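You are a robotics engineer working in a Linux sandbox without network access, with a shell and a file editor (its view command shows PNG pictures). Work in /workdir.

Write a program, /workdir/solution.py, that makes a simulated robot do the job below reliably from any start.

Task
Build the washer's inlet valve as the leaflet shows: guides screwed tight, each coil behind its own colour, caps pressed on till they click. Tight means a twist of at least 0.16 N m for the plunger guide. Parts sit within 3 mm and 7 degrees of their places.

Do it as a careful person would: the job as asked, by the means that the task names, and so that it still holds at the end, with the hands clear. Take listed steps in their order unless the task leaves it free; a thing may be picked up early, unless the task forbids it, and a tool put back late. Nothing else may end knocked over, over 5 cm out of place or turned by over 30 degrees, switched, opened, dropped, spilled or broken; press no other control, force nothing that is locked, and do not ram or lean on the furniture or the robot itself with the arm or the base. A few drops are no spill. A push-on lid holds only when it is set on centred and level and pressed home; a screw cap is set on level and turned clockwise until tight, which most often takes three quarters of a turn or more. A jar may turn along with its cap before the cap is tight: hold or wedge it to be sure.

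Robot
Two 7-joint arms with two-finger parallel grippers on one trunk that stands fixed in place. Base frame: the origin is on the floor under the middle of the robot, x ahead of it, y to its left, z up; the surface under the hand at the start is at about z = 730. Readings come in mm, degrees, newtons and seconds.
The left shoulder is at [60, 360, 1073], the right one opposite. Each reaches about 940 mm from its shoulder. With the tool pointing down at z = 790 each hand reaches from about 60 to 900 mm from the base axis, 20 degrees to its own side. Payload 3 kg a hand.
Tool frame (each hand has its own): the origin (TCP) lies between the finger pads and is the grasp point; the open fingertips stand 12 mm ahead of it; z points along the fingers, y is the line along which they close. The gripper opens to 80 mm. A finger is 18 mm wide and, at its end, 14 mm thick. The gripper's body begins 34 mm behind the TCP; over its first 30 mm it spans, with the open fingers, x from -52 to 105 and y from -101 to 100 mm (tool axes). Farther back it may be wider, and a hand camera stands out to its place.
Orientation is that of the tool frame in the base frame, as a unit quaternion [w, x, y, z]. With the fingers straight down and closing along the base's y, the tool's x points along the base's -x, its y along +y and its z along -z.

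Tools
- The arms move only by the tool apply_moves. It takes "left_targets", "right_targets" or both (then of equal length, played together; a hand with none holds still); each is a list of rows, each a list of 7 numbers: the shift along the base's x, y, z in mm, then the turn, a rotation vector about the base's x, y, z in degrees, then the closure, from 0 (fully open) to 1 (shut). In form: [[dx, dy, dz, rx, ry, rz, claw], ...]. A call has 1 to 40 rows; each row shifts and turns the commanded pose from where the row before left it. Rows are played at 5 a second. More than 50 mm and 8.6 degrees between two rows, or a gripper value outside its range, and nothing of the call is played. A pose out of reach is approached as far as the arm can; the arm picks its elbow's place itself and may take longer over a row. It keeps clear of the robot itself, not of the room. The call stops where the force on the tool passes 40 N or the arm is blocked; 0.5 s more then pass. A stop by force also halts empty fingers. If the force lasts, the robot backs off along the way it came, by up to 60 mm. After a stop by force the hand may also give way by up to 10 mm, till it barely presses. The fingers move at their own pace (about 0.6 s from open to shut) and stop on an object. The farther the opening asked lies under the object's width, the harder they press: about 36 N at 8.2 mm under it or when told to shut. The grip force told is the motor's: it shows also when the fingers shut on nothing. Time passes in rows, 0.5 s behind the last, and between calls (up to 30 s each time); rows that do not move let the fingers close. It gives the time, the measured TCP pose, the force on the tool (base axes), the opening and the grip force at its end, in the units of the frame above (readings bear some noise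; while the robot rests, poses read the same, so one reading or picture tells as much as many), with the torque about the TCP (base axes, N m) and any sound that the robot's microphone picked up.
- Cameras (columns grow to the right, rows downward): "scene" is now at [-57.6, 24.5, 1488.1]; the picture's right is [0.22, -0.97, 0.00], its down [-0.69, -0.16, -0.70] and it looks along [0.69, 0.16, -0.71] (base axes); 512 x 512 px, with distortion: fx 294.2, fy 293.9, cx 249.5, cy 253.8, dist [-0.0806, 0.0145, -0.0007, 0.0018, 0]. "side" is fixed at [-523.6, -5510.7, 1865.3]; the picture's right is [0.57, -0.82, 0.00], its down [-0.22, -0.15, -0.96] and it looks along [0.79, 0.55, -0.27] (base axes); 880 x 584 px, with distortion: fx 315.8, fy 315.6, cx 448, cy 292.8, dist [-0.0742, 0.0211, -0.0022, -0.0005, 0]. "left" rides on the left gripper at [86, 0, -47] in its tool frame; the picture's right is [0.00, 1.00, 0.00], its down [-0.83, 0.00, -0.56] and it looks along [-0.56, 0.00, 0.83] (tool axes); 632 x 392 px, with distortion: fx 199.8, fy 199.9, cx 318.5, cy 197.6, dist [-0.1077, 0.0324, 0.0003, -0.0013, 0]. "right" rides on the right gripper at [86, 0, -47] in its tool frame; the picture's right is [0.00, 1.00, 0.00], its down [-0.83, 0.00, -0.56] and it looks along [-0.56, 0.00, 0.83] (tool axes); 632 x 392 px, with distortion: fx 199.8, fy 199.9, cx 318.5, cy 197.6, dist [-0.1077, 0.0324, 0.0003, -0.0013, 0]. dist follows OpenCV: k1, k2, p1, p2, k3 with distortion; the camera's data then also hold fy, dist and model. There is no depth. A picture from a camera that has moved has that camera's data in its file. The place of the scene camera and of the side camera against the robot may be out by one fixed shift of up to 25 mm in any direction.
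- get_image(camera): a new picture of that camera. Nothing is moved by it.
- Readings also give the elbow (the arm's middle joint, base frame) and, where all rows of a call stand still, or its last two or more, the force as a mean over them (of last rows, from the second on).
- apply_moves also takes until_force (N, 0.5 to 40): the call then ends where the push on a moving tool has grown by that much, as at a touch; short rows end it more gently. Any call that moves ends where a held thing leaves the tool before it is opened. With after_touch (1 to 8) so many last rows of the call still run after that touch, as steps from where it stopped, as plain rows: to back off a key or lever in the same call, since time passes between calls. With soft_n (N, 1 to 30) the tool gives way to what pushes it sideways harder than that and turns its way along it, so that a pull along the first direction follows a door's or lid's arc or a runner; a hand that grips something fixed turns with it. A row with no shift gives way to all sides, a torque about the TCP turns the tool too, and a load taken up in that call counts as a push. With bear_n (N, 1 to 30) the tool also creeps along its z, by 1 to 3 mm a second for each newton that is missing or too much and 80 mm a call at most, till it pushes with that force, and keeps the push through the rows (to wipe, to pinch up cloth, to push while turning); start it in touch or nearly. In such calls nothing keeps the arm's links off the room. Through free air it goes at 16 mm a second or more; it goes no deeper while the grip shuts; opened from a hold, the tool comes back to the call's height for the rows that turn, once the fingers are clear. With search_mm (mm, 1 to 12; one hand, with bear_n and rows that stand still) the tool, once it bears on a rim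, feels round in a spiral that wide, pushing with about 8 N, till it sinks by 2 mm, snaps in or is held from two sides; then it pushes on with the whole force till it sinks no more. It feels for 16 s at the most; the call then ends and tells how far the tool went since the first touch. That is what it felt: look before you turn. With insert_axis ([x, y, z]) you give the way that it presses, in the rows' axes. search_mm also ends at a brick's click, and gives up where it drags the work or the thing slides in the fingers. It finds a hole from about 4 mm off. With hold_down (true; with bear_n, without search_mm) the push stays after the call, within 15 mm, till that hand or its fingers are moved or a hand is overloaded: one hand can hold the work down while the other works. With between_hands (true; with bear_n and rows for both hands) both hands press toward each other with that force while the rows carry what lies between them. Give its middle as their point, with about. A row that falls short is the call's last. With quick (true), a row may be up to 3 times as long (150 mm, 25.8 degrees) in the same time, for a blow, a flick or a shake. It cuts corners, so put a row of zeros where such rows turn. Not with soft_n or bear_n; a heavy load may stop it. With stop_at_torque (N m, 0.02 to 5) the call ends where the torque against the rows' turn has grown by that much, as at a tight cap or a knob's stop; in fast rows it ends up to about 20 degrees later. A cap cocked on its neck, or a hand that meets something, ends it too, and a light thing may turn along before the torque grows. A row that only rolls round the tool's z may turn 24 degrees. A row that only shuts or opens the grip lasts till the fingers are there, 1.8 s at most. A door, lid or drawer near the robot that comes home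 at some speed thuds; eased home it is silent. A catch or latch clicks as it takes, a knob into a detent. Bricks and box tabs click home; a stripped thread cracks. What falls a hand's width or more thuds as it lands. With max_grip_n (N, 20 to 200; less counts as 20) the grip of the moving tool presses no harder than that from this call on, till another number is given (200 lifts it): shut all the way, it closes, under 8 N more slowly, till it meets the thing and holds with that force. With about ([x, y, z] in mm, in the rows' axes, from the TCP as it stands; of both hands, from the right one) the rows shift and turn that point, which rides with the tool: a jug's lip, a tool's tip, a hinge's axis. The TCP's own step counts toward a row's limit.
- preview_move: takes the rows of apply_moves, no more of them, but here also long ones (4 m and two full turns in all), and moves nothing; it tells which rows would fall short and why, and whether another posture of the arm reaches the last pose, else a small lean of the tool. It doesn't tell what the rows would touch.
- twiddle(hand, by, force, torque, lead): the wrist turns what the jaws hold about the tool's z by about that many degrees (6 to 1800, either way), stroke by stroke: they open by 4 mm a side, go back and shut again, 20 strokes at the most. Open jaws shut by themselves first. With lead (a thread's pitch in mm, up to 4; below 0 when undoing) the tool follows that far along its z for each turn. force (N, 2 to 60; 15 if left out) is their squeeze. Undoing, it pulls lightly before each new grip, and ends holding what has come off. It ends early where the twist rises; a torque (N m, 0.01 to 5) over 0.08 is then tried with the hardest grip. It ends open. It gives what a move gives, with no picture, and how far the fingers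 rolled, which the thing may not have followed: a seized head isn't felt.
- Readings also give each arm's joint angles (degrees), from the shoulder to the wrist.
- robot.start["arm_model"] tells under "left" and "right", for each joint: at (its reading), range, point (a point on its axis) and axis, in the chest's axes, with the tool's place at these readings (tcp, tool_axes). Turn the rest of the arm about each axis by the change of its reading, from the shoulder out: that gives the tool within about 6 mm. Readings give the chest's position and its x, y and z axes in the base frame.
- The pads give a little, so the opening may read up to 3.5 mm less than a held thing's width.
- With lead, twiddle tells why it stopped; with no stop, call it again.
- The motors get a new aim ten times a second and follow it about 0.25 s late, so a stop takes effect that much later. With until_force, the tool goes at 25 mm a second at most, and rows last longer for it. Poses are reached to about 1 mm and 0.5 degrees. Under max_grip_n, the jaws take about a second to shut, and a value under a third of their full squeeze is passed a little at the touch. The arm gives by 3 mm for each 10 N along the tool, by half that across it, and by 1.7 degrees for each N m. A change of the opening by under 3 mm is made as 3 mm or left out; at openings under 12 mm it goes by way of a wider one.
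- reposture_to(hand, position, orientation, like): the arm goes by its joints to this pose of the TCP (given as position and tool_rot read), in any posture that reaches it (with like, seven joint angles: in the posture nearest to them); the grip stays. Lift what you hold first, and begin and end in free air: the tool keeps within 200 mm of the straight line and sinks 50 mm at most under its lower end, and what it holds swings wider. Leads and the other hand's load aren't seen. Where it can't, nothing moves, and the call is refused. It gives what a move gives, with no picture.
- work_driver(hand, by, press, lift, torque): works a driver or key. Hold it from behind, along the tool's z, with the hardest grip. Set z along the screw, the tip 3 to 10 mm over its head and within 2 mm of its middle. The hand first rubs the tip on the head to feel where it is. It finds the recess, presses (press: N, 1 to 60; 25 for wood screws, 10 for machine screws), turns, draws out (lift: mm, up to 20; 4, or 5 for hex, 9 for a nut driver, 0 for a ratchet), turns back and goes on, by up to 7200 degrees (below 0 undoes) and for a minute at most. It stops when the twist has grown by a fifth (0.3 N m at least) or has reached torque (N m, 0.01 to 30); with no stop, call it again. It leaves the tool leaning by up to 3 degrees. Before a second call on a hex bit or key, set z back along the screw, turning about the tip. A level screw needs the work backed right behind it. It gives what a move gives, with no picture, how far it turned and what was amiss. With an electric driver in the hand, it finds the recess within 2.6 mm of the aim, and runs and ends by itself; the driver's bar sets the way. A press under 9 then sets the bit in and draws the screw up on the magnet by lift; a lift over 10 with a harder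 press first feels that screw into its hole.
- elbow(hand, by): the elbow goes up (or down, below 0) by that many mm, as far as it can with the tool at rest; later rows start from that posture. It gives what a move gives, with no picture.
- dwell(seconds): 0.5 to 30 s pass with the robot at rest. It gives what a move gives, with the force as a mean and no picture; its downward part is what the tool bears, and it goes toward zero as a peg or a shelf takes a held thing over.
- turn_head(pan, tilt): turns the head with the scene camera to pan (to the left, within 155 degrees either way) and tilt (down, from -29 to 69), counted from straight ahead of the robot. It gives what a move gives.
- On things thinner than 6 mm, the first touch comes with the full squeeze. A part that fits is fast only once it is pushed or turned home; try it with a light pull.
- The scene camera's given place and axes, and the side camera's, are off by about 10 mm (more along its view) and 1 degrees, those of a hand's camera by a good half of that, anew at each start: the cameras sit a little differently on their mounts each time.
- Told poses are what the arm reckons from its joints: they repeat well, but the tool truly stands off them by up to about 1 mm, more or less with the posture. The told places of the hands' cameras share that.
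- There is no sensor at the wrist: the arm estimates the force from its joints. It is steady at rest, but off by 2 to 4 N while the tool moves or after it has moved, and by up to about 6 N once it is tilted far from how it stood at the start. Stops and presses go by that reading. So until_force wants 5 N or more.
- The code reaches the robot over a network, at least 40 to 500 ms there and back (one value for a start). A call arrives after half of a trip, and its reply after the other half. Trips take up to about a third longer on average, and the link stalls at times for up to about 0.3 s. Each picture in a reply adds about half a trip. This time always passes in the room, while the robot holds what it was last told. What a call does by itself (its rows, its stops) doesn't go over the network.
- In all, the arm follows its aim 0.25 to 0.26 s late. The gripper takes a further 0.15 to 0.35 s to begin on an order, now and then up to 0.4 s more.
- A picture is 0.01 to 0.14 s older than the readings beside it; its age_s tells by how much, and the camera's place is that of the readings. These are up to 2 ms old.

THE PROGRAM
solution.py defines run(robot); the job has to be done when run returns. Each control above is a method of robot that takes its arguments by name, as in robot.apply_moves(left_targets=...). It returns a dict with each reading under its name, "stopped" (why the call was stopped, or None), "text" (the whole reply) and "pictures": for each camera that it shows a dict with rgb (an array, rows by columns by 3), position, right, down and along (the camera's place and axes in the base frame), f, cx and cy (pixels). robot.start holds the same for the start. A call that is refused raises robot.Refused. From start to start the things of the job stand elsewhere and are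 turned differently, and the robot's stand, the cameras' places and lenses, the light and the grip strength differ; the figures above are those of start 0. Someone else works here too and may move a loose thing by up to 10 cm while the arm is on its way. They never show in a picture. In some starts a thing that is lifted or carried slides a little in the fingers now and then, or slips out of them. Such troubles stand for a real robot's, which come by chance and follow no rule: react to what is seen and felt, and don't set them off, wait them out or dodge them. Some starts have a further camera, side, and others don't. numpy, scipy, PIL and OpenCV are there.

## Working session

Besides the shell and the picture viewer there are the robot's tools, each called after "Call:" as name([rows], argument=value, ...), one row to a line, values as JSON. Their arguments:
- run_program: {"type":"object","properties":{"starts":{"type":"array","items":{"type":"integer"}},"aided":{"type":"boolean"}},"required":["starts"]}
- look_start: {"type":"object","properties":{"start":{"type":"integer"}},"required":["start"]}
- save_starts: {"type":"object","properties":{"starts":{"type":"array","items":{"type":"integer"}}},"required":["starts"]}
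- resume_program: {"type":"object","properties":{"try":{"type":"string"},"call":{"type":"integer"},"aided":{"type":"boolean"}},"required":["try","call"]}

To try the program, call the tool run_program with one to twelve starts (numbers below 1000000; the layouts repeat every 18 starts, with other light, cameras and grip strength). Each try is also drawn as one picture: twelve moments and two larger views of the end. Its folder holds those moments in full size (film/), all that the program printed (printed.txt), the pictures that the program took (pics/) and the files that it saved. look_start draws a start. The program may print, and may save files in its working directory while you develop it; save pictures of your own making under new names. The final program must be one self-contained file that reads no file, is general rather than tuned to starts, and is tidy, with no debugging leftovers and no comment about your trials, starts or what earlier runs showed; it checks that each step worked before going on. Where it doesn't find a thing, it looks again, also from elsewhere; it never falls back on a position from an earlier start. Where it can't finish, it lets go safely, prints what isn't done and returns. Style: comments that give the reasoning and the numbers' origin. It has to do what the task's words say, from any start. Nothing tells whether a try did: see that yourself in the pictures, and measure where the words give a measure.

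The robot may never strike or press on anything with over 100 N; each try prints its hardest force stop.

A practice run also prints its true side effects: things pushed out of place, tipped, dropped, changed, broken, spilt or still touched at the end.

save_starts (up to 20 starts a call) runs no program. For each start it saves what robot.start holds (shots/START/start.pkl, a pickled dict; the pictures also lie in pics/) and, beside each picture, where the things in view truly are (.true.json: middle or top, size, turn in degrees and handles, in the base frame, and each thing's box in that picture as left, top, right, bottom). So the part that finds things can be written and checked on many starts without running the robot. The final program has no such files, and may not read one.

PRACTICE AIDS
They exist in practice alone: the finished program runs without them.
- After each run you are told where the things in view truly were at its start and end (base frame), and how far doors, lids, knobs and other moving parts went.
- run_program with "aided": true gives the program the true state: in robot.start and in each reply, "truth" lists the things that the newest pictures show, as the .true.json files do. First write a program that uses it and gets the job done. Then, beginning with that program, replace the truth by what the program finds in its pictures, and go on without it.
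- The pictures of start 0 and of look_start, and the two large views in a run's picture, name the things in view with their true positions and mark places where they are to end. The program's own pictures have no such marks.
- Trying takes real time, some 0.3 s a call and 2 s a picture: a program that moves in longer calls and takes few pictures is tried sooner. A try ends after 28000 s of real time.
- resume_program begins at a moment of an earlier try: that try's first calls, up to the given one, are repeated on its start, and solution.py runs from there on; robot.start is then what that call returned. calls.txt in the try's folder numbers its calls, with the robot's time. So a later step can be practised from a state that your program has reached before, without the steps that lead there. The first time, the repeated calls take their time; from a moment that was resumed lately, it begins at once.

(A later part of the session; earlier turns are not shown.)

```bash
cd /workdir && cat src/h_job.py
```

```text
class Step:
    """One of the leaflet's steps, in the valve's frame.

    foot is the height at which the part ends, mouth that of the rim or stem which it meets first,
    and proud how much higher it stands when it is only set on.
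    """

    def __init__(self, kind, x, y, foot, mouth, proud=0.0):
        self.kind, self.entry, self.proud = kind, mouth - foot - proud, proud
        self.home = Thing(kind, (x, y, foot + kind.height / 2))
        self.spot = np.array([x, y, foot + proud])
        self.name = f"{kind.name} at the " + (
            "inlet" if x else next(colour for colour in SEATS if SEATS[colour] == y) + " seat")
        self.done, self.failures = False, 0


# The guide's thread is three turns long.
THREAD, PITCH = 6.0, 2.0


def leaflet_steps():
    seats = SEATS.values()
    return ([Step(DIAPHRAGM, 0, y, 30, 38) for y in seats]
            + [Step(PLUNGER, 0, y, 41, 52) for y in seats]
            + [Step(GUIDE, 0, y, 30, 77, THREAD) for y in seats]
            + [Step(COILS[colour], 0, y, 57, 92) for colour, y in SEATS.items()]
            + [Step(CAP, 0, y, 83.5, 92, 1) for y in seats] + [Step(FILTER, INLET, 0, 14, 42, 4)])


# Ways to picture a hand's half of the table: its turn, the eye's height, and the rows and columns
# that it looks at. The later ones see behind things and farther out.
SWEEPS = [(0, 235, (-230, -100, 30), (90, 290)),
          (-80, 190, (-240, -80, 80), (30, 230, 430)),
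          (80, 190, (-200, -40, 120), (0, 250, 500))]


class Job:
    def __init__(self, robot):
        self.robot, self.steps = robot, leaflet_steps()
        self.hands = [Hand(robot, "left"), Hand(robot, "right")]
        self.room, self.grip = None, None

    # Looking

    def set_up(self):
        """Finds the valve and calibrates the cameras on it; gives the pictures taken."""
        valve = spot_valve([View(hand, self.robot.start["pictures"][hand.side])
                            for hand in self.hands], 740.0)
        if not valve:
            raise Failed("the valve body isn't in sight")
        self.room, views, middle = Room(valve, self.hands), [], valve.at([-25, 0, BLOCK])
        for hand in self.hands:
            for aside, hand.opening in ((-60, 55), (60, 30)):
                views.append(self.room.look_at(hand, middle, hand.bearing(middle) + aside, 70, 175))
            views += self.sweep(hand, *SWEEPS[0])
        self.room = Room(calibrate(valve, self.hands, views), self.hands)
        return views

    def sweep(self, hand, yaw, height, rows, columns):
        hand.opening = 80
        points = [self.room.board.at([x, hand.sign * y, 0])
                  for i, y in enumerate(columns) for x in rows[::(-1) ** i]]
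        return [self.room.look_at(hand, point, hand.sign * yaw, 0.4 * height, height)
                for point in points]

    def locate_valve(self, views, solids=()):
        """The valve stands loose on the board, and work on it shifts it by some millimetres."""
        room = self.room
        views = sorted(views, key=lambda view: np.linalg.norm(view.eye - room.valve.origin))[:4]
        valve = room.valve.shifted((room.board.origin - room.valve.origin) * UP)
        solids = room.solids() + list(solids)
        solids = solids[len(BOARD.solids) + len(VALVE.solids):]
        seen, score = measure(valve, views, solids, (2, 2, 1, 0, 0, 1), (8, 8, 0), (0, 0, 5))
        if score < 0.45 and (valve := spot_valve(views, valve.origin[2])):
            seen, score = measure(valve, views, [], (2, 2, 1, 0, 0, 1), (12, 12, 0), (0, 0, 5))
        if score < 0.4:
            raise Failed("the valve body isn't where it was")
        room.valve = seen

    def search(self, views):
        """Finds the loose parts in the pictures; tells whether all are there."""
        room = self.room
        cells = room.board.at(grid((-268, 280, 3), (-650, 650, 3), 0))
        cells[:, 2] = room.ground(cells)
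        wanted = [step.kind for step in self.steps if step not in room.fitted]
        room.loose = find_parts(wanted, cells, views, room)
        return len(room.loose) == len(wanted)

    def survey(self, views=None):
        """Looks over the table, and again from other sides while a part is missing or in doubt."""
        room, checked = self.room, []
        for sweep in SWEEPS:
            if not views or sweep is not SWEEPS[0]:
                views = (views or []) + [v for hand in self.hands for v in self.sweep(hand, *sweep)]
            if sweep is SWEEPS[0]:
                self.locate_valve(views)
                room.leaflet = find_leaflet(room.board, views)
            for _ in range(3):
                complete = self.search(views)
                doubted = [part.origin for part in room.loose if part.score < 0.48 and all(
                    np.linalg.norm(part.origin - point) > 25 for point in checked)]
                if not doubted:
                    break
                checked += doubted
                views += [view for point in doubted for view in room.look_round(point, (-50, 50))]
            if complete:
                break

    def replace(self, old, *new):
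        self.room.loose = [part for part in self.room.loose if part is not old] + list(new)

    def inspect(self, part):
        """A tilted part or a coil has to be seen from several sides before it can be taken."""
        coil = part.kind in COILS.values() and part.tilt < 8
        views = self.room.look_round(part.origin, (-70, 50, 170) if coil else (-45, 45))
        solids = self.room.solids(part)
        if part.tilt < 8:
            seen, score = measure(part, views, solids, STANDING, (6, 6, 0))
        else:
            seen, score = measure(part, views, solids, LYING, (8, 8, 0), (0, 0, 16))
        if score < 0.28:
            raise Failed(f"the {part.kind.name} isn't where it was")
        if coil:
            seen = turned_to_terminals(seen, views, solids)
        self.replace(part, seen)
        return seen

    def gauge(self, step, views):
        """How far the step's part stands over its place, or None if it isn't seen there."""
        self.locate_valve(views)
        home, = self.room.valve.bears([step.home])
        solids = self.room.solids(step)
        seen, score = measure(home.shifted(step.proud / 2 * UP), views, solids,
                              (0.4, 0.4, 2, 1.5, 1.5, 0), (0, 0, step.proud / 2 + 3))
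        off = seen.origin - home.origin
        if score < 0.35 or np.hypot(*off[:2]) > 2 or seen.tilt > 5 or off[2] > step.proud + 2:
            return None
        if step.kind in COILS.values() and len(views) > 1:
            if abs(wrap(turned_to_terminals(seen, views, solids).yaw - home.yaw)) > 4.5:
                return None
        return off[2]

    def confirm(self, step, hand=None):
        """Checks a part on the valve with the hand that is there; in doubt, from several sides."""
        coil = step.kind in COILS.values()
        height = self.gauge(step, [hand.look()]) if hand and not coil else None
        if height is None:
            point = self.room.valve.at(step.home.origin)
            height = self.gauge(step, self.room.look_round(point, (60, 170) if coil else (-45, 45), 60))
        if height is None:
            self.room.fitted.pop(step, None)
            raise Failed(f"the {step.name} isn't in its place")
        self.room.fitted[step] = step.home.shifted(min(max(height, 0), step.proud) * UP)
        return height

    # Handling

    def take(self, part, grip):
        """Takes a part. The jaws centre it along their line; across that, a side view has to."""
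        hand, room, name = grip.hand, self.room, part.kind.name
        hand.opening = min(grip.span + grip.play, 80)
        aside = grip.pose[3] + (90 if grip.pose[3] < hand.bearing(part.origin) else -90)
        views = [room.look_at(hand, part.origin, aside, 75, 95)]
        room.travel(hand, raised(grip.pose, 42))
        views.append(hand.look())
        seen, _ = measure(grip.part, views, room.solids(part), (1, 1, 1, 0, 0, 0), (4, 4, 0))
        if match(seen, views[1:], room.solids(part)) < 0.25:
            raise Failed(f"the {name} isn't where it was")
        shift = (seen.origin - grip.part.origin) * [1, 1, 0]
        grip.pose[:3] += shift
        grip.part = grip.part.shifted(shift)
        hand.ease_to(raised(grip.pose, 26))
        if not hand.feel_to(grip.pose):
            raise Failed(f"the fingers met something beside the {name}")
        grip.take_at(hand.pose)
        hand.jaws(0, max_grip_n=200)
        if not grip.holds():
            raise Failed(f"the jaws didn't close on the {name}")
        self.replace(part)
        self.grip = grip

    def check_hold(self, grip, view):
        """Allows for a part that has slid down in the fingers, if by more than the 1.5 mm scatter."""
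        part = grip.held.moved(view.position, view.axes)
        seen, score = measure(part, [view], [], (0, 0, 2, 0, 0, 0), (0, 0, 10))
        if not grip.holds() or score < 0.25:
            raise Failed(f"the {part.kind.name} has slipped")
        if np.linalg.norm(seen.origin - part.origin) > 1.5:
            grip.held = grip.held.shifted((seen.origin - part.origin) @ view.axes)

    def let_go(self, rise):
        grip, self.grip = self.grip, None
        grip.hand.jaws(grip.width + grip.play)
        grip.hand.go(raised(grip.hand.pose, rise))

    def set_down(self, place):
        """Sets the held part on the board, by touch."""
        grip, hand, (spot, tilt, _) = self.grip, self.grip.hand, place
        end = grip.pose_for(*place)
        self.room.travel(hand, raised(end, 24), grip.held)
        hand.ease_to(raised(end, 12))
        hand.feel_to(raised(end, -1), 1.2, 6)
        down = grip.held.moved(hand.position, hand.axes)
        self.let_go(45)
        axes = down.axes if tilt else turn(z=down.yaw)
        self.room.loose.append(Thing(down.kind, spot + down.kind.rest_height(abs(tilt)) * UP, axes))

    def shift(self, part):
        """Stands a part up in the open, or at least lays it there."""
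        planner, spots = Planner(self.room, part), list(self.room.free_spots(part))
        move = planner.move(spots) or planner.move(spots, (-90, 90))
        if not move:
            raise Failed(f"the {part.kind.name} is out of reach")
        self.take(part, move[0])
        self.set_down(move[1])

    def fetch(self, step):
        """Takes a part for the step, in a grip that can set it in; gives the yaw for that."""
        room, spot = self.room, self.room.valve.at(step.spot)
        facing = room.valve.yaw if step.kind in COILS.values() else None
        for _ in range(5):
            parts = [part for part in room.loose if part.kind is step.kind]
            if not parts:
                raise Failed(f"no {step.kind.name} is in sight")
            part = min(parts, key=lambda p: np.linalg.norm(p.origin - spot) + 10 * p.tilt)
            if part.tilt >= 8 or facing is not None:
                part = self.inspect(part)
            if part.tilt < 8 and (move := Planner(room, part).move([spot], facing=facing, lean=20)):
                grip, (_, _, yaw) = move
                self.take(part, grip)
                return yaw
            self.shift(part)
        raise Failed(f"the {step.kind.name} can't be brought to its place")

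    def mount(self, step):
        room = self.room
        yaw = self.fetch(step) - room.valve.yaw
        grip, hand = self.grip, self.grip.hand

        def end():
            return grip.pose_for(room.valve.at(step.spot), 0, room.valve.yaw + yaw)

        def stuck():
            return hand.pose[2] - end()[2] > min(step.entry / 2, 8)

        room.travel(hand, raised(end(), step.entry + 18), grip.held)
        view = hand.look()
        self.check_hold(grip, view)
        self.locate_valve([view], grip.held.moved(hand.position, hand.axes).solids)
        hand.ease_to(raised(end(), step.entry + 4))
        # A firm touch on the rim would tip the part in the fingers.
        hand.feel_to(end(), 1.2, 6)
        if stuck():
            hand.feel_round()
        if hand.pose[2] > end()[2] + 1 and not stuck():
            hand.feel_to(np.r_[hand.pose[:2], end()[2:]], 1.2, 12)
        if stuck():
            raise Failed(f"the {step.name} didn't go in")
        self.let_go(step.entry + 25)
        room.fitted[step] = step.home.shifted(step.proud * UP)
        self.confirm(step, hand)

    # Fastening

    def spin(self, step, angle):
        """Runs a guide down by its tube, which slips in the lightest grip once the seal is met."""
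        radius, _, top = GUIDE.cylinders[1]
        point = self.room.valve.at(step.home.origin + (top - 7) * UP)
        hand, run = self.room.stroke(point, 2 * radius + 10, 240)
        hand.opening = 2 * radius + 10

        def poses():
            # The hand follows the thread down and leans on it with 0.5 mm, under 2 N.
            left = [angle - 40 - (run[0][3] - pose[3]) for pose in run]
            return [raised(pose, np.clip(PITCH * a / 360, 0, THREAD) - 0.5) for pose, a in zip(run, left)]

        self.room.travel(hand, raised(poses()[0], 34))
        hand.ease_to(raised(poses()[0], 20))
        if not hand.feel_to(poses()[0]):
            raise Failed(f"the fingers met something beside the {step.name}")
        while True:
            run = run[:int(angle // 8) + 2]
            hand.jaws(0, max_grip_n=20)
            if abs(hand.gap - 2 * radius) > 3:
                raise Failed(f"the jaws didn't close on the {step.name}")
            if hand.play(poses())["stopped"]:
                raise Failed(f"the hand was stopped at the {step.name}")
            hand.jaws(2 * radius + 10)
            angle -= run[0][3] - run[-1][3]
            if angle < 8:
                break
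            hand.go(poses()[0])
        hand.go(raised(hand.pose, 30))
        return self.confirm(step, hand)

    def tighten(self, step):
        """Turns a guide by its nut, and tells whether the twist rose to 0.22 N m.

        The reading wanders by up to 0.1 N m, and the seal takes about 13 degrees to squeeze. So
        22 more follow; the nut slips in the lightest grip at 0.4 N m, which spares the thread.
        """
        radius, _, top = GUIDE.cylinders[0]
        point = self.room.valve.at(step.home.origin + (top + 7) * UP)
        hand, run = self.room.stroke(point, 2 * radius + 8, 64)
        hand.opening = 2 * radius + 8
        self.room.travel(hand, raised(run[0], 30))
        hand.ease_to(raised(run[0], 16))
        if not hand.feel_to(run[0]):
            raise Failed(f"the fingers met something beside the {step.name}")
        hand.jaws(0, max_grip_n=20)
        way = between(run[0], run[-1], turn_step=2)
        tight = abs(hand.gap - 2 * radius) < 3 and "torque" in str(
            hand.play(way[:-11], stop_at_torque=0.22)["stopped"])
        if tight:
            hand.play([pose for pose in way if pose[3] < hand.pose[3]][:11])
        hand.jaws(2 * radius + 8)
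        hand.go(raised(hand.pose, 50))
        return self.confirm(step, hand) < 2.5 and tight

    def screw(self, step):
        height = self.room.fitted[step].origin[2] - step.home.origin[2]
        # A guide that has just been set on needs its whole thread; a picture is less exact.
        angle = 360 * (THREAD if height > THREAD - 1.5 else height) / PITCH + 40
        for _ in range(4):
            height = self.spin(step, angle)
            if height < 2 and self.tighten(step):
                return
            angle = 360 * np.clip(height, 0, THREAD) / PITCH + 120
        raise Failed(f"the {step.name} doesn't get tight")

    def press(self, step):
        """Presses a cap or the filter home with the shut fingertips; push fits take up to 25 N."""
        top = self.room.valve.at(step.home.origin + step.kind.height / 2 * UP)
        hand, (pose,) = self.room.stroke(top + (TIP + step.proud + 5) * UP, 0, 0)
        # Of a leaning hand, the tips' lower edge goes over the middle.
        pose[:3] = top - tool_axes(pose) @ [-9 * np.sign(pose[4]), 0, TIP]
        hand.opening = 0
        self.room.travel(hand, raised(pose, step.proud + 18))
        hand.ease_to(raised(pose, step.proud + 4))
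        for force in (28, 35) if step.kind is CAP else (15, 28):
            text = hand.play(between(hand.pose, raised(pose, -18), 1), until_force=force)["text"]
            home = "snap" in text or "click" in text if step.kind is CAP else hand.pose[2] < pose[2] + 1
            if home:
                break
        hand.go(raised(hand.pose, 12))
        hand.opening = 40
        hand.go(raised(hand.pose, 25))
        if self.confirm(step, hand) > 2 or not home:
            raise Failed(f"the {step.name} didn't go home")

    # The whole

    def recover(self):
        """Sets a held part down in the open, and frees the hands."""
        grip = self.grip
        if grip and grip.holds():
            planner = Planner(self.room, grip.part)
            if place := planner.way_down(grip, list(self.room.free_spots(grip.part))):
                self.set_down(place)
            else:
                self.room.travel(grip.hand, raised(grip.pose, 25), grip.held)
                grip.hand.feel_to(grip.pose, 1.2, 6)
        self.grip = None
        for hand in self.hands:
            if not hand.resting():
                hand.jaws(hand.gap + 10 if hand.opening == 0 else hand.opening)
                hand.go(raised(hand.pose, 50))

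    def perform(self, step):
        for hand in self.hands:
            if hand.crooked():
                self.room.park(hand)
        if step not in self.room.fitted:
            self.mount(step)
        if step.kind is GUIDE:
            self.screw(step)
        if step.kind in (CAP, FILTER):
            self.press(step)
        step.done = True

    def work(self):
        self.survey(self.set_up())
        for step in self.steps:
            while not step.done:
                try:
                    if step.failures:
                        self.recover()
                        self.survey()
                    self.perform(step)
                except (Failed, self.robot.Refused) as failure:
                    print(f"{step.name}: {failure}")
                    step.failures += 1
                    if step.failures > 3:
                        return


def run(robot):
    job = Job(robot)
    job.work()
    job.recover()
    for hand in job.hands:
        job.room.park(hand)
```

```bash
cd /workdir && cat src/a_geometry.py src/b_hand.py
```

```text
import functools
import itertools

import cv2
import numpy as np
from scipy.ndimage import median_filter
from scipy.spatial.transform import Rotation

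UP = np.array([0.0, 0.0, 1.0])
FINGERS_DOWN = np.diag([-1.0, 1.0, -1.0])


def turn(x=0.0, y=0.0, z=0.0):
    """Matrix of a rotation vector in degrees."""
    return cv2.Rodrigues(np.radians([x, y, z]))[0]


def grid(*ranges):
    """All points of a grid; each range is one value or (first, last, step)."""
    lines = [np.arange(r[0], r[1] + r[2] / 2, r[2]) if np.ndim(r) else [r] for r in ranges]
    return np.stack(np.meshgrid(*lines, indexing="ij"), -1).reshape(-1, len(ranges)).astype(float)


def unit(v):
    return v / (np.linalg.norm(v, axis=-1, keepdims=True) + 1e-12)


def wrap(angle):
    return (angle + 180.0) % 360.0 - 180.0


def heading(v):
    return float(np.degrees(np.arctan2(v[1], v[0])))


def axes_along(axis):
    """Axes whose z is the given one, reached from upright by the shortest turn."""
    tip = np.degrees(np.arccos(np.clip(axis[2], -1, 1)))
    return turn(*(tip * turn(z=heading(axis))[:, 1]))


class Solid:
    """A box (three half sizes) or a cylinder along its z (radius, half height)."""

    def __init__(self, centre, half, axes=np.eye(3)):
        self.centre, self.half, self.axes = np.array(centre, float), np.array(half, float), axes

    def moved(self, origin, axes):
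        return Solid(origin + axes @ self.centre, self.half, axes @ self.axes)

    def grown(self, by):
        return Solid(self.centre, self.half + by, self.axes)

    def distance(self, points):
        """Distance of points from the surface, below 0 inside."""
        p = np.abs((points - self.centre) @ self.axes)
        if len(self.half) == 2:
            p = np.stack([np.hypot(p[..., 0], p[..., 1]), p[..., 2]], -1)
        p = p - self.half
        return np.linalg.norm(np.maximum(p, 0), axis=-1) + np.minimum(p.max(-1), 0)

    def points(self, step):
        """Points all over the surface."""
        def span(half):
            return np.linspace(-half, half, int(2 * half / step) + 2)
        if len(self.half) == 3:
            p = np.stack(np.meshgrid(*map(span, self.half)), -1).reshape(-1, 3)
            p = p[np.isclose(np.abs(p), self.half).any(1)]
        else:
            p = np.vstack([ring(self.half[0], z, step)[:, :3] for z in span(self.half[1])])
        return self.centre + p @ self.axes.T

    def hides(self, points, eye, shrink=0.3):
        """Whether the sight lines pass through it; shrunk, so that its own outline stays seen."""
        p, d = (points - self.centre) @ self.axes, (eye - points) @ self.axes + 1e-9
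        half = self.half - shrink
        flat = slice(0, 3) if len(half) == 3 else slice(-1, None)
        a, b = (-half[flat] - p[:, flat]) / d[:, flat], (half[flat] - p[:, flat]) / d[:, flat]
        first = np.maximum(np.minimum(a, b).max(1), 0)
        last = np.minimum(np.maximum(a, b).min(1), 1)
        if len(half) == 3:
            return first < last
        p, d = p[:, :2], d[:, :2]
        nearest = np.clip(-(p * d).sum(1) / (d * d).sum(1), first, last)
        return (first < last) & (np.linalg.norm(p + nearest[:, None] * d, axis=1) < half[0])


def box(x0, x1, y0, y1, z0, z1):
    low, high = np.array([x0, y0, z0], float), np.array([x1, y1, z1], float)
    return Solid((low + high) / 2, np.abs(high - low) / 2)


def cylinder(radius, z0, z1, x=0.0, y=0.0):
    return Solid((x, y, (z0 + z1) / 2), (radius, (z1 - z0) / 2))


def hidden(points, eye, solids):
    covered = np.zeros(len(points), bool)
    for solid in solids:
        covered |= solid.hides(points, eye)
    return covered


def clear(points, solids):
    """Whether no point lies inside a solid."""
    low, high = points.min(0), points.max(0)
    for solid in solids:
        size = np.linalg.norm(solid.half)
        if np.linalg.norm(np.clip(solid.centre, low, high) - solid.centre) < size:
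            if solid.distance(points).min() < 0:
                return False
    return True


# An outline is an array of rows: a point on an edge, then the edge's direction there.

def line(a, b, step):
    a, b = np.array(a, float), np.array(b, float)
    n = max(2, int(np.linalg.norm(b - a) / step))
    share = (np.arange(n) + 0.8) / (n + 0.6)
    return np.c_[a + share[:, None] * (b - a), np.tile(unit(b - a), (n, 1))]


def ring(radius, z, step, x=0.0, y=0.0):
    t = np.linspace(0, 2 * np.pi, max(10, int(2 * np.pi * radius / step)), endpoint=False)
    c, s = np.cos(t), np.sin(t)
    return np.c_[x + radius * c, y + radius * s, z + 0 * t, -s, c, 0 * t]


def rectangle(x0, x1, y0, y1, z, step):
    corners = [(x0, y0, z), (x1, y0, z), (x1, y1, z), (x0, y1, z)]
    return np.vstack([line(corners[i - 1], corners[i], step) for i in range(4)])


def placed(outline, origin, axes):
    return np.c_[origin + outline[:, :3] @ axes.T, outline[:, 3:] @ axes.T]


class Shape:
    """The solids of a thing, and those of its edges that show well in pictures."""

    def __init__(self, name, solids, edges):
        self.name, self.solids, self.edges = name, solids, np.vstack(edges)

    def outline(self, eye):
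        return self.edges[~hidden(self.edges[:, :3], eye, self.solids)]


class Thing:
    """A shape at a place. A part's z runs from foot to top, a coil's x toward its terminals."""

    def __init__(self, kind, origin, axes=np.eye(3)):
        self.kind, self.origin, self.axes = kind, np.array(origin, float), axes
        self.axis, self.yaw = axes[:, 2], heading(axes[:, 0])
        self.tilt = float(np.degrees(np.arccos(np.clip(self.axis[2], -1, 1))))

    def solids(self):
        return self.bears(self.kind.solids)

    def at(self, points):
        """Points of its own frame, told in the outer one."""
        return self.origin + np.asarray(points) @ self.axes.T

    def bears(self, items):
        """Solids or things of its own frame, told in the outer one."""
        return [item.moved(self.origin, self.axes) for item in items]

    def moved(self, origin, axes):
        return Thing(self.kind, origin + axes @ self.origin, axes @ self.axes)

    def shifted(self, shift, spin=np.eye(3)):
        return Thing(self.kind, self.origin + shift, spin @ self.axes)

    def outline(self, eye):
        return placed(self.kind.outline((eye - self.origin) @ self.axes), self.origin, self.axes)


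def solids_of(things):
    return [solid for thing in things for solid in thing.solids]


class Failed(Exception):
    """A step didn't work; the caller may look again and try once more."""


# A pose is [x, y, z, yaw, pitch]. The jaws always close along a level line, so that they keep an
# upright part upright. At yaw 0 the camera is on the robot's side; pitch above 0 raises it.

def tool_axes(pose):
    return turn(z=pose[3]) @ turn(y=pose[4]) @ FINGERS_DOWN


def raised(pose, by):
    return pose + [0, 0, by, 0, 0]


def between(a, b, step=40.0, turn_step=7.8):
    """Poses from a (left out) to b, within a row's limits of 50 mm and 8.6 degrees."""
    d = np.subtract(b, a)
    n = int(np.ceil(max(np.linalg.norm(d[:3]) / step, np.hypot(*d[3:]) / turn_step, 1e-6)))
    return [a + d * (i + 1) / n for i in range(n)]


class Hand:
    """One arm with its gripper and camera."""

    # From arm_model: the wrist lies 207 mm behind the TCP and 88 mm aside, and upper arm plus
    # forearm stretch to 719 mm.
    WRIST_BEHIND, WRIST_ASIDE, STRETCH = 207.0, 88.0, 712.0
    # The joints at the place of rest with the elbow up, the same for both arms.
    UPRIGHT = [-20, 10, -2, 125, 1, 45, -23]

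    def __init__(self, robot, side):
        self.robot, self.side = robot, side
        self.sign = 1 if side == "left" else -1
        arm = robot.start["arm_model"][side]
        self.shoulder = np.add(robot.start["chest position"], arm["point"][0])
        self.roll_range = np.sort(self.sign * np.array(arm["range"][6]))
        # The camera in the tool frame, as the task gives it; calibration corrects both.
        self.eye = np.array([86.0, 0.0, -47.0])
        self.eye_axes = np.array([[0, -0.827, -0.562], [1, 0, 0], [0, -0.562, 0.827]])
        self.opening = 80.0
        # Over the table, and out of the other arm's way, which wouldn't avoid this one's camera.
        self.rest = np.array([560.0, self.sign * 570, 950, 0, 0])
        self.read(robot.start)
        self.aim = self.position, self.axes

    def read(self, reply):
        self.reply = reply
        self.position = np.array(reply[self.side + "_position"], float)
        w, x, y, z = reply[self.side + "_tool_rot"]
        self.axes = Rotation.from_quat([x, y, z, w]).as_matrix()
        self.gap = reply[self.side + "_finger_gap"]
        self.joints = reply[self.side + "_joint angles"]
        # The last joint tells which of the equal yaws, 360 degrees apart, the wrist is wound to.
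        wound = self.bearing(self.position) + self.sign * self.joints[6]
        yaw = wound + wrap(heading(self.axes[:, 1]) - 90 - wound)
        fingers = turn(z=-yaw) @ self.axes[:, 2]
        self.pose = np.r_[self.position, yaw, np.degrees(np.arctan2(-fingers[0], -fingers[2]))]

    def bearing(self, point):
        return heading(point[:2] - self.shoulder[:2])

    def stretch(self, pose):
        """Distance from the shoulder to the wrist, with the wrist set off toward the shoulder."""
        fingers = tool_axes(pose)[:, 2]
        arm = pose[:3] - self.WRIST_BEHIND * fingers - self.shoulder
        along = arm @ fingers
        return np.hypot(along, np.linalg.norm(arm - along * fingers) - self.WRIST_ASIDE)

    def may_turn(self, point, yaw):
        """25 degrees of the last joint are left for the elbow's drift."""
        return self.roll_range[0] + 25 < yaw - self.bearing(point) < self.roll_range[1] - 25

    def may_reach(self, pose, slack=0.0):
        """A quick estimate, to spare most questions to the robot."""
        return self.may_turn(pose, pose[3]) and self.stretch(pose) < self.STRETCH - slack

    def reaches(self, *stops):
        """Asks the robot whether the arm can follow through these poses."""
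        poses = [self.pose]
        for stop in stops:
            poses += between(poses[-1], stop, 150, 45)
        return "fall short" not in self.robot.preview_move(**self.rows(poses[1:])[0])["text"]

    def drawn_in(self, pose):
        """The pose, moved toward the shoulder until the arm is no longer stretched."""
        pose = np.array(pose, float)
        while self.stretch(pose) > self.STRETCH - 15:
            pose[:2] += 5 * unit(self.shoulder[:2] - pose[:2])
        return pose

    def rows(self, poses):
        """Rows from the aim through the poses, and the aim that they leave.

        The robot rounds each shift to 0.1 mm; rounding here keeps that from adding up.
        """
        (position, axes), rows = self.aim, []
        for pose in poses:
            shift = np.round(pose[:3] - position, 1)
            spin = Rotation.from_matrix(tool_axes(pose) @ axes.T).as_rotvec(degrees=True).round(2)
            rows.append([*map(float, np.r_[shift, spin]), 1 - self.opening / 80])
            position, axes = position + shift, turn(*spin) @ axes
        return {self.side + "_targets": rows}, (position, axes)

    def play(self, poses, **options):
        """Rows add to the last aim; a stop or the end of reach resets that to the reading."""
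        rows, aim = self.rows(poses)
        self.read(self.robot.apply_moves(**rows, **options))
        lost = self.reply["stopped"] or "out of reach" in self.reply["text"]
        self.aim = (self.position, self.axes) if lost else aim
        return self.reply

    def stay(self, count, **options):
        rows = {self.side + "_targets": [[0.0] * 6 + [1 - self.opening / 80]] * count}
        self.read(self.robot.apply_moves(**rows, **options))
        if self.reply["stopped"]:
            self.aim = self.position, self.axes

    def miss(self, pose):
        """How far the tool is from a pose; a degree counts as a millimetre."""
        return np.linalg.norm(self.pose - pose)

    def resting(self):
        return self.miss(self.rest) < 20

    def crooked(self):
        return abs(self.joints[2]) > 50

    def go(self, *stops):
        """Moves through the given poses in free air."""
        poses = [self.pose]
        for stop in stops:
            poses += between(poses[-1], stop)
        poses.append(poses[-1])
        for i in range(1, len(poses), 40):
            if self.play(poses[i:i + 40])["stopped"]:
                raise Failed(f"the {self.side} hand was stopped on its way")

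    def ease_to(self, pose):
        """A slow move through free air before fine work. It ends on the aim, so it renews that."""
        if self.miss(pose) > 60 or not self.feel_to(pose, slack=6):
            raise Failed(f"the {self.side} hand didn't arrive")
        self.aim = self.position, self.axes

    def feel_to(self, pose, step=4.0, force=10, slack=1.5):
        """Moves slowly and tells whether it got there without meeting anything.

        The force reading jumps by some newtons as the arm moves, so only two stops at one place
        are a touch. A stop takes effect 0.25 s late, which short steps make gentle.
        """
        for attempt in range(5):
            last, way = self.pose, between(self.pose, pose, step, 3)[:39]
            stopped = self.play(way + way[-1:], until_force=force)["stopped"]
            if self.miss(pose) < 1 or self.miss(way[-1]) < 6 and not stopped or attempt and self.miss(last) < 1:
                break
        return self.miss(pose) < slack

    def straighten(self):
        """Brings the elbow back up, at rest; it drifts aside when the hand passes near the trunk."""
        self.read(self.robot.reposture_to(hand=self.side, position=list(map(float, self.rest[:3])),
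                                          orientation=[0, 0, 1, 0], like=self.UPRIGHT))
        self.aim = self.position, self.axes

    def feel_round(self):
        """Feels for the hole under a held part.

        The push lasts after the call, with the aim 0.4 mm a newton deeper than the tool. It is
        taken back, or the hand would spring down when it opens.
        """
        self.stay(5, bear_n=8, search_mm=4, insert_axis=[0, 0, -1])
        self.aim = self.position - 0.4 * max(self.reply[self.side + "_force"][2], 0) * UP, self.axes
        self.play([self.pose] * 2)

    def jaws(self, opening, **options):
        self.opening = float(np.clip(opening, 0, 80))
        self.stay(3, **options)

    def look(self):
        return View(self, self.robot.get_image(camera=self.side)["pictures"][self.side])
```

```bash
cd /workdir && cat src/c_view.py src/d_bench.py src/e_parts.py
```

```text
def sample(image, pixels):
    """The image between its pixels, at an array of (column, row) of any shape."""
    flat = pixels.reshape(-1, 2).astype(np.float32)
    grid = np.pad(flat, ((0, -len(flat) % 512 or 512), (0, 0))).reshape(-1, 512, 2)
    values = cv2.remap(image, grid, None, cv2.INTER_LINEAR)
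    return values.reshape(-1, *image.shape[2:])[:len(flat)].reshape(
        pixels.shape[:-1] + image.shape[2:])


class View:
    """A hand camera's picture. Its place follows from the tool's, through the calibrated mount."""

    def __init__(self, hand, picture):
        self.hand, self.position, self.axes, self.gap = hand, hand.position, hand.axes, hand.gap
        self.focus = np.float32([picture["f"], picture["fy"]])
        self.middle = np.float32([picture["cx"], picture["cy"]])
        self.dist = np.float32(picture["dist"])
        self.rgb = cv2.GaussianBlur(picture["rgb"].astype(np.float32), (0, 0), 0.6)
        self.size = np.array(self.rgb.shape[1::-1])
        # In logarithms, shadows and colour casts only add a constant.
        self.tone = np.log(self.rgb + 12)
        # Edge direction as a doubled angle, since steel may be darker or brighter than its
        # ground; the length levels off at 1 above 4 % contrast a pixel, clear of wood grain.
        soft = cv2.GaussianBlur(self.tone, (0, 0), 0.6)
        gx, gy = (cv2.Sobel(soft, -1, *order, scale=1 / 8) for order in ((1, 0), (0, 1)))
        power = (gx * gx + gy * gy).mean(2) + 0.04 ** 2
        self.edges = np.dstack([(gx * gx - gy * gy).mean(2), 2 * (gx * gy).mean(2)])
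        self.edges /= power[..., None]

    @property
    def eye(self):
        return self.position + self.axes @ self.hand.eye

    def local(self, origin, axes):
        """A frame, told in the camera's axes."""
        camera = self.axes @ self.hand.eye_axes
        return camera.T @ (origin - self.eye), camera.T @ axes

    def lens(self, points):
        """Pixels of points in the camera's axes, by OpenCV's model; far outside if unseen."""
        k1, k2, p1, p2, _ = self.dist
        depth = np.maximum(points[..., 2], 1e-3)
        x, y = np.clip(points[..., 0] / depth, -3, 3), np.clip(points[..., 1] / depth, -3, 3)
        r = x * x + y * y
        bend = 1 + r * (k1 + k2 * r) + 2 * (p1 * y + p2 * x)
        return np.stack([x * bend + p2 * r, y * bend + p1 * r], -1) * self.focus + self.middle

    def pixels(self, points):
        return self.lens((points - self.eye) @ (self.axes @ self.hand.eye_axes))

    def inside(self, pixels):
        return ((pixels > 4) & (pixels < self.size - 5)).all(-1)

    def shows(self, points, solids=()):
        """Whether points lie in the picture, and neither behind the hand nor behind solids."""
        own = hidden((points - self.position) @ self.axes, self.hand.eye, gripper(self.gap))
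        return self.inside(self.pixels(points)) & ~own & ~hidden(points, self.eye, solids)

    def seen(self, outline, solids=()):
        return outline[self.shows(outline[:, :3], solids)]

    def trace(self, outline, origin, axes):
        """Pixels of an outline whose frame is given in the camera's axes, and its normals."""
        seen = placed(outline, origin, axes)
        pixels = self.lens(seen[:, :3])
        along = unit(self.lens(seen[:, :3] + 0.1 * seen[:, 3:]) - pixels)
        return pixels, along[:, ::-1] * [-1, 1]

    def agreement(self, outline, shifts=np.zeros((1, 3))):
        """For each shift and outline point: 1 on an edge that runs along, -1 across, 0 on none."""
        origin, axes = self.local(np.zeros(3), np.eye(3))
        nx, ny = self.trace(outline, origin, axes)[1].T
        points = np.float32(origin + outline[:, :3] @ axes.T) + np.float32(shifts @ axes.T)[:, None]
        edges = sample(self.edges, self.lens(points))
        return edges[..., 0] * (nx * nx - ny * ny) + edges[..., 1] * 2 * nx * ny

    def nearest_edges(self, pixels, normals, reach):
        """Shift along each normal to the strongest edge near by, and a weight for it."""
        shifts = np.arange(-reach - 0.75, reach + 0.76, 0.25)
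        across = pixels[:, None] + shifts[:, None] * normals[:, None]
        along = normals[:, None, ::-1] * [-1, 1]
        colour = sum(sample(self.rgb, across + k * along) for k in (-1, 0, 1)) / 3
        slope = np.linalg.norm(colour[:, 4:] - colour[:, :-4], axis=2)
        before, here, after = slope[:, :-2], slope[:, 1:-1], slope[:, 2:]
        shifts = shifts[3:-3]
        peaks = here * (here >= before) * (here > after)
        best = np.arange(len(peaks)), np.argmax(peaks * np.exp(-(shifts / reach) ** 2), 1)
        bow = np.minimum(before[best] - 2 * here[best] + after[best], -1e-6)
        shift = shifts[best[1]] + 0.125 * np.clip((before[best] - after[best]) / bow, -1, 1)
        contrast = peaks[best] / (colour.mean((1, 2)) + 30)
        return shift, contrast ** 2 / (contrast ** 2 + 0.08 ** 2)


def fit_edges(sights, spreads, reaches):
    """Small corrections that lay outlines on the pictures' edges, by robust Gauss-Newton steps.

    A sight is (view, outline, frame); frame(corrections) is the outline's frame in the camera's
    axes. spreads are the corrections' expected sizes, reaches the search widths in pixels.
    """
    x = np.zeros(len(spreads))
    stiffness = np.diag(1 / np.square(spreads))
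    for reach in reaches:
        slopes, shifts, weights = [np.zeros((0, len(x)))], [[]], [[]]
        for view, outline, frame in sights:
            if len(outline):
                pixels, normals = view.trace(outline, *frame(x))
                shift, weight = view.nearest_edges(pixels, normals, reach)
                moved = [view.lens(placed(outline, *frame(x + 0.01 * e))[:, :3]) - pixels
                         for e in np.eye(len(x))]
                slopes.append((np.array(moved) * normals).sum(2).T / 0.01)
                shifts.append(shift)
                weights.append(weight)
        slopes, shifts, weights = map(np.concatenate, (slopes, shifts, weights))
        step = np.zeros(len(x))
        for width in (0.6 * reach, 0.4 * reach, 0.3 * reach, 0.3 * reach):
            trusted = slopes.T * weights / (1 + ((shifts - slopes @ step) / width) ** 2)
            step = np.linalg.solve(trusted @ slopes + stiffness, trusted @ shifts - stiffness @ x)
        x += step
    return x


def match(thing, views, solids, shifts=np.zeros((1, 3)), most=1000):
    """For each shift: how well the thing's outline meets the pictures' edges, 1 at best."""
    found = [view.agreement(seen[::len(seen) // most + 1], shifts) for view in views
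             if len(seen := view.seen(thing.outline(view.eye), solids))]
    return np.hstack(found + [np.zeros((len(shifts), 3))]).mean(1)


def scan(thing, views, solids, reach, swing=np.zeros(3), axes=np.eye(3)):
    """Tries all shifts within reach along the axes, and turns up to the swing's rotation vector."""
    step = max(1, max(reach) // 9)
    shifts = grid(*[(-far, far, step) for far in reach]) @ axes.T
    shares = np.linspace(-1, 1, 9) if np.any(swing) else [0]
    turned = [thing.shifted(0, turn(*share * (axes @ swing))) for share in shares]
    scores = np.array([match(t, views, solids, shifts, 90) - 0.02 * abs(share)
                       for t, share in zip(turned, shares)])
    scores -= 0.04 * np.linalg.norm(shifts, axis=1) / max(reach)
    i, j = np.unravel_index(scores.argmax(), scores.shape)
    return turned[i].shifted(shifts[j])


def fit(thing, views, solids, spreads, axes=np.eye(3)):
    """Lays the outline on the edges; spreads free its shift along, and its turn about, the axes."""
    free = np.flatnonzero(spreads)

    def changed(x):
        change = np.zeros(6)
        change[free] = x
        return axes @ change[:3], turn(*axes @ change[3:])

    def frame(view, x):
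        shift, spin = changed(x)
        return view.local(thing.origin + shift, spin)

    sights = [(view, placed(view.seen(thing.outline(view.eye), solids), -thing.origin, np.eye(3)),
               functools.partial(frame, view)) for view in views]
    return thing.shifted(*changed(fit_edges(sights, np.take(spreads, free), (3, 2, 1.5))))


def measure(thing, views, solids, spreads, reach, swing=np.zeros(3), axes=np.eye(3)):
    """The thing as the views show it near where it is expected, and how well it matches there."""
    thing = fit(scan(thing, views, solids, reach, swing, axes), views, solids, spreads, axes)
    return thing, match(thing, views, solids)[0]


# The hand in the tool frame. The task gives the fingers' size and the body's span; the rest is
# measured in the hand camera's own pictures.
TIP = 12.4


def fingers(gap):
    return [box(-wide, wide, s * (gap / 2 + inner), s * (gap / 2 + outer), back, front)
            for s in (-1, 1) for wide, inner, outer, back, front in (
                (9, 0, 14.5, -7, TIP), (10, 7, 23, -20, -7), (12, 7, 29, -34, -20))]


def gripper(gap):
    """What the hand's own camera sees of it."""
    return fingers(gap) + [box(-20, 20, -102, 102, -60, -34)]


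@functools.cache
def hand_points(gap):
    """The hand's surface; what lies behind the fingers is 3 mm larger all round than it is."""
    body = [box(-23, 23, -105, 105, -60, -33), box(-58, -20, -21, 21, -95, -42),
            Solid((93, 0, -67), (16, 18, 17), turn(y=-34)), box(20, 85, -18, 18, -100, -68)]
    wrist = [box(-30, 30, -105, 105, -165, -60), cylinder(48, -280, -120)]
    return np.vstack([solid.points(step) for solids, step in ((fingers(gap), 5), (body, 9), (wrist, 25))
                      for solid in solids])


def pad_outline(gap):
    """The fingertips' edges on the camera's side; the black pad ends 9.3 mm from its face."""
    edges = []
    for s in (-1, 1):
        y = s * (gap / 2 + np.array([2.5, 7, 9.3, 14.2]))
        edges += [line((9, y[0], 8.6), (9, y[3], 8.6), 1.5),
                  line((9, y[0], -6.7), (9, y[2], -6.7), 1.5),
                  line((-8.1, y[0], -6.7), (-8.1, y[1], -6.7), 1.2),
                  line((9, y[2], 8), (9, y[2], -6), 1.5), line((9, y[3], 8), (9, y[3], -6), 2.5)]
    return np.vstack(edges)


# Board, valve body and leaflet, measured in pictures. The valve's frame lies on the board under
# the middle seat, with x from the inlet toward the seats; the board's is where the valve stands at
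# first. The leaflet puts each coil behind the label of its colour.
SEATS = {"red": 64.0, "blue": 0.0, "yellow": -64.0}
INLET = -58.0
TABLE, PLATE, BLOCK = -10.0, 8.0, 30.0
LABELS = [rectangle(-92, -77.8, y - 21, y + 21, PLATE + 1, 4.5) for y in SEATS.values()]
VALVE = Shape("valve body",
              [box(-96, 40, -100, 100, 0, PLATE), box(-21.6, 21.6, -87.6, 87.6, 0, BLOCK),
               box(-46, 0, -12, 12, 0, BLOCK - 2), cylinder(15, 0, 42, INLET)]
              + [cylinder(16, 0, 38, 0, y) for y in SEATS.values()]
              + [box(0, 48, y - 7, y + 7, PLATE, 26) for y in SEATS.values()],
              [rectangle(-96, 40, -100, 100, PLATE, 7), ring(10.7, 42.4, 3, INLET),
               rectangle(-21.6, 21.6, -87.6, 87.6, BLOCK, 4), *LABELS])
BOARD = Shape("board",
              [box(-600, 900, -900, 900, TABLE - 400, TABLE), box(-241, 99, -330, 330, TABLE, 0),
               box(-215, -97, 136, 164, 0, 12.5)],
              [rectangle(-241, 99, -330, 330, z, 1.5) for z in (TABLE, 0)]
              + [rectangle(-215, -97, 136, 164, z, 1.5) for z in (0, 12.5)]
              + [ring(5, 12.5, 1.5, x, 150) for x in (-111, -156, -201)]
              + [rectangle(-238, -220, -62, 62, 0.5, 1.5)])
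# An A3 sheet that leans back by 30 degrees. Its frame lies in the middle of its lower edge, with x
# up the sheet. The solid is 6 mm larger all round for the fit's error, and covers the prop too.
LEAFLET = Shape("leaflet", [box(-20, 306, -216, 216, -90, 3)], [rectangle(0, 297, -210, 210, 0, 10)])


def spot_valve(views, board_height):
    """Looks for the valve's three coloured labels on their grey plate, in plan views of 2 mm cells."""
    labels = np.full((18, 106, 3), (200, 150, 90), np.float32)
    labels[5:, 3:103] = 90, 98, 115
    for y, colour in zip(SEATS.values(), ((215, 70, 65), (70, 115, 190), (215, 200, 80))):
        labels[7:14, int(y / 2) + 43:int(y / 2) + 64] = colour
    labels = np.log(cv2.GaussianBlur(labels, (0, 0), 0.8) + 12)
    corner = np.array([-105, -105, PLATE])
    cells = grid((200, 1000, 2), (-600, 600, 2), board_height + PLATE).reshape(401, 601, 3)
    best, valve = 0.6, None
    for view, yaw in itertools.product(views, range(-40, 41, 5)):
        points = cells @ turn(z=yaw).T
        pixels = view.pixels(points)
        plan = sample(view.tone, np.clip(pixels, 0, view.size - 1))
        plan -= 0.7 * plan.mean(2, keepdims=True)
        likeness = cv2.matchTemplate(
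            plan, labels - 0.7 * labels.mean(2, keepdims=True), cv2.TM_CCOEFF_NORMED)
        likeness *= view.inside(pixels)[9:-8, 53:-52]
        if likeness.max() > best:
            best = likeness.max()
            found = points[np.unravel_index(likeness.argmax(), likeness.shape)]
            valve = Thing(VALVE, found - turn(z=yaw) @ corner, turn(z=yaw))
    return valve


def centre_on_pads(hand, views):
    """Shifts the camera's mount until the fingertips are seen where they are."""
    shifts = grid((-16, 16, 0.8), (-16, 16, 0.8), (-28, 28, 1.6)) @ hand.eye_axes.T
    score = sum(v.agreement(placed(pad_outline(v.gap)[::2], v.position, v.axes),
                            -shifts @ v.axes.T).mean(1) for v in views)
    hand.eye = hand.eye + shifts[score.argmax()]


def calibrate(valve, hands, views):
    """Fits the valve's place and both cameras' mounts to the valve's and the fingertips' edges."""
    def frame(view, origin, axes, on_valve, x):
        origin, axes = view.local(origin, axes)
        shift, spin = (x[:3], x[3]) if on_valve else (np.zeros(3), 0)
        mount = x[4:].reshape(-1, 6)[hands.index(view.hand)]
        back = turn(*mount[3:]).T
        return back @ (origin + axes @ shift - mount[:3]), back @ axes @ turn(z=spin)

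    for hand in hands:
        centre_on_pads(hand, [view for view in views if view.hand is hand][:3])
    # Seen through an uncalibrated camera, the valve may seem some 20 mm and 4 degrees off.
    valve = scan(valve, views[::2], [], (24, 24, 12), (0, 0, 4))
    for reaches in ((5, 4, 3), (2, 1.5)):
        sights = []
        for view in views:
            points = valve.at(VALVE.edges[:, :3])
            near = np.linalg.norm(points - view.eye, axis=1) < 330
            sights += [(view, VALVE.edges[near & view.shows(points, valve.solids)],
                        functools.partial(frame, view, valve.origin, valve.axes, True)),
                       (view, pad_outline(view.gap),
                        functools.partial(frame, view, view.position, view.axes, False))]
        x = fit_edges(sights, [5, 5, 5, 2] + [3, 3, 3, 1, 1, 1] * len(hands), reaches)
        valve = valve.shifted(valve.axes @ x[:3], turn(z=x[3]))
        for hand, mount in zip(hands, x[4:].reshape(-1, 6)):
            hand.eye = hand.eye + hand.eye_axes @ mount[:3]
            hand.eye_axes = hand.eye_axes @ turn(*mount[3:])
    return valve


def find_leaflet(board, views):
    """Searches behind the board for the sheet's lower edge and its two sides."""
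    edges = np.vstack([line((0, -210, 0), (0, 210, 0), 40)]
                      + [line((0, y, 0), (120, y, 0), 30) for y in (-210, 210)])
    best, leaflet = -1.0, Thing(LEAFLET, board.origin, board.axes @ turn(y=-60))
    for spins, shifts in ((np.arange(-30, 31, 1.5), grid((104, 330, 2), (-400, 400, 10), TABLE + 3)),
                          (np.arange(-1, 1.1, 0.5), grid((-4, 4, 1), (-30, 30, 1.5), 0))):
        base, shifts = leaflet, shifts @ turn(z=leaflet.yaw).T
        for spin in spins:
            outline = placed(edges, base.origin, turn(z=spin) @ base.axes)
            score = sum(view.agreement(outline, shifts).mean(1) for view in views)
            if score.max() > best:
                best, leaflet = score.max(), base.shifted(shifts[score.argmax()], turn(z=spin))
    return leaflet


class Kind(Shape):
    """A part's shape: cylinders (radius, from, to) and sharp rims (radius, height) over its foot.

    The paint is that of the last cylinder. Tilts are the ways it can rest other than upright.
    """

    def __init__(self, name, height, cylinders, rims, paint, tilts=(90,), reversible=False):
        self.height, self.paint, self.tilts, self.reversible = height, paint, tilts, reversible
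        self.cylinders = np.array(cylinders, float) - [0, height / 2, height / 2]
        super().__init__(name, [cylinder(*c) for c in self.cylinders],
                         [ring(r, z - height / 2, 2.0) for r, z in rims])
        self.size = np.hypot(self.cylinders[:, 0].max(), height / 2)
        self.points = np.vstack([solid.points(4) for solid in self.solids])
        # For the search: 36 outline points for each elevation of the eye, which lies toward x.
        outlines = [self.outline(200 * turn(y=-e)[:, 0]) for e in np.linspace(-89, 89, 31)]
        self.outlines = np.float32([o[np.linspace(0, len(o) - 1, 36).astype(int)] for o in outlines])

    def outline(self, eye):
        """The rims and the cylinders' contours that this eye can see."""
        edges = [self.edges]
        for radius, low, high in self.cylinders:
            if np.hypot(*eye[:2]) > radius + 5:
                graze = np.degrees(np.arccos(radius / np.hypot(*eye[:2])))
                for angle in np.radians(heading(eye) + np.array([-graze, graze])):
                    x, y = radius * np.cos(angle), radius * np.sin(angle)
                    edges.append(line((x, y, low), (x, y, high), 2.0))
        edges = np.vstack(edges)
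        return edges[~hidden(edges[:, :3], eye, self.solids)]

    def rest_height(self, tilt):
        """Height of the middle over the lowest point."""
        if tilt % 180 == 0:
            return self.height / 2
        radius, ends = self.cylinders[:, :1], self.cylinders[:, 1:]
        return np.max(radius * np.sin(np.radians(tilt)) - ends * np.cos(np.radians(tilt)))


# Paints against the board's wood, in logarithms: red/green, blue/green and brightness, then how
# far each varies with the light.
PAINTS = {"black": ((-0.03, 0.10, -1.50), (0.18, 0.25, 0.40)),
          "plain": ((-0.03, 0.05, -0.30), (0.22, 0.35, 0.75)),
          "green": ((-0.42, -0.22, -0.80), (0.22, 0.30, 0.80)),
          "orange": ((0.42, -0.42, -0.60), (0.18, 0.30, 0.70)),
          "red": ((0.63, -0.05, -1.10), (0.22, 0.22, 0.60)),
          "blue": ((-0.20, 0.50, -0.95), (0.20, 0.22, 0.50)),
          "yellow": ((0.11, -0.82, -0.80), (0.15, 0.28, 0.60))}

# Sizes as the edges show in pictures. The diaphragm lies on flange and neck, 13 degrees past
# level; it and the cap may also lean on an edge.
DIAPHRAGM = Kind("diaphragm", 22, [(12.3, 0.3, 3.3), (8.2, 3.3, 22)],
                 [(12.3, 0.3), (12.3, 3.3), (8.1, 22)], "black", (35, 103, 180))
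PLUNGER = Kind("plunger", 36, [(4.85, 0.3, 35.7)], [(4.5, 0.3), (4.5, 35.7)], "plain",
               reversible=True)
GUIDE = Kind("guide", 62, [(19.6, 0, 27.3), (8.4, 27.3, 61)],
             [(19.6, 0), (17, 0), (19.6, 27.3), (8.4, 27.3), (7.1, 62.2)], "plain")
COILS = {colour: Kind(colour + " coil", 26, [(17.7, 0, 26)],
                      [(17.7, 0), (8.8, 0), (17.7, 26), (8.8, 26)], colour, reversible=True)
         for colour in SEATS}
CAP = Kind("cap", 13, [(11.9, 0.3, 12.8)], [(11.9, 0.3), (9, 0.3), (11.4, 13)], "green",
           (35, 90, 180))
FILTER = Kind("filter", 44, [(9.8, 0.7, 26.5), (6.5, 26.5, 43.7)],
              [(9.7, 0.7), (9.9, 23.4), (9.9, 26.5), (6.5, 43.7)], "orange")


# A coil's two terminals are plates 8 mm apart that stand out by 5 mm at half its height.
TERMINALS = np.vstack([line((x0, y + aside, z0), (22.7, y + aside, z1), 0.9) for y in (-4, 4)
                       for x0, aside, z0, z1 in ((18, -0.6, 3, 3), (18, 0.6, 3, 3), (18, 0, -3, -3),
                                                 (22.7, 0, -3, 3))])
TERMINAL_FACES = np.vstack([grid((18.2, 22.2, 1), (-4, 4, 8), z) for z in (-2.5, 0, 2, 3)])


def turned_to_terminals(coil, views, solids):
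    """The standing coil with its x toward the terminals, which show by their edges and colour."""
    solids = solids + [solid.grown(1) for solid in coil.solids]
    outline = np.vstack([placed(TERMINALS, coil.origin, turn(z=yaw)) for yaw in range(360)])
    faces = np.array([coil.origin + TERMINAL_FACES @ turn(z=yaw).T for yaw in range(360)])
    total, count = np.zeros((2, 360)), np.full((2, 360), 8.0)
    for view in views:
        tone = sample(view.tone, view.pixels(faces))
        odd = np.linalg.norm(tone - median_filter(tone, (61, 1, 1), mode="wrap"), axis=2)
        for i, (points, score) in enumerate(((outline[:, :3], view.agreement(outline)),
                                             (faces.reshape(-1, 3), odd / (odd + 0.3)))):
            shown = view.shows(points, solids).reshape(360, -1)
            total[i] += (score.reshape(360, -1) * shown).sum(1)
            count[i] += shown.sum(1)
    return Thing(coil.kind, coil.origin, turn(z=(total / count).sum(0).argmax()))
```

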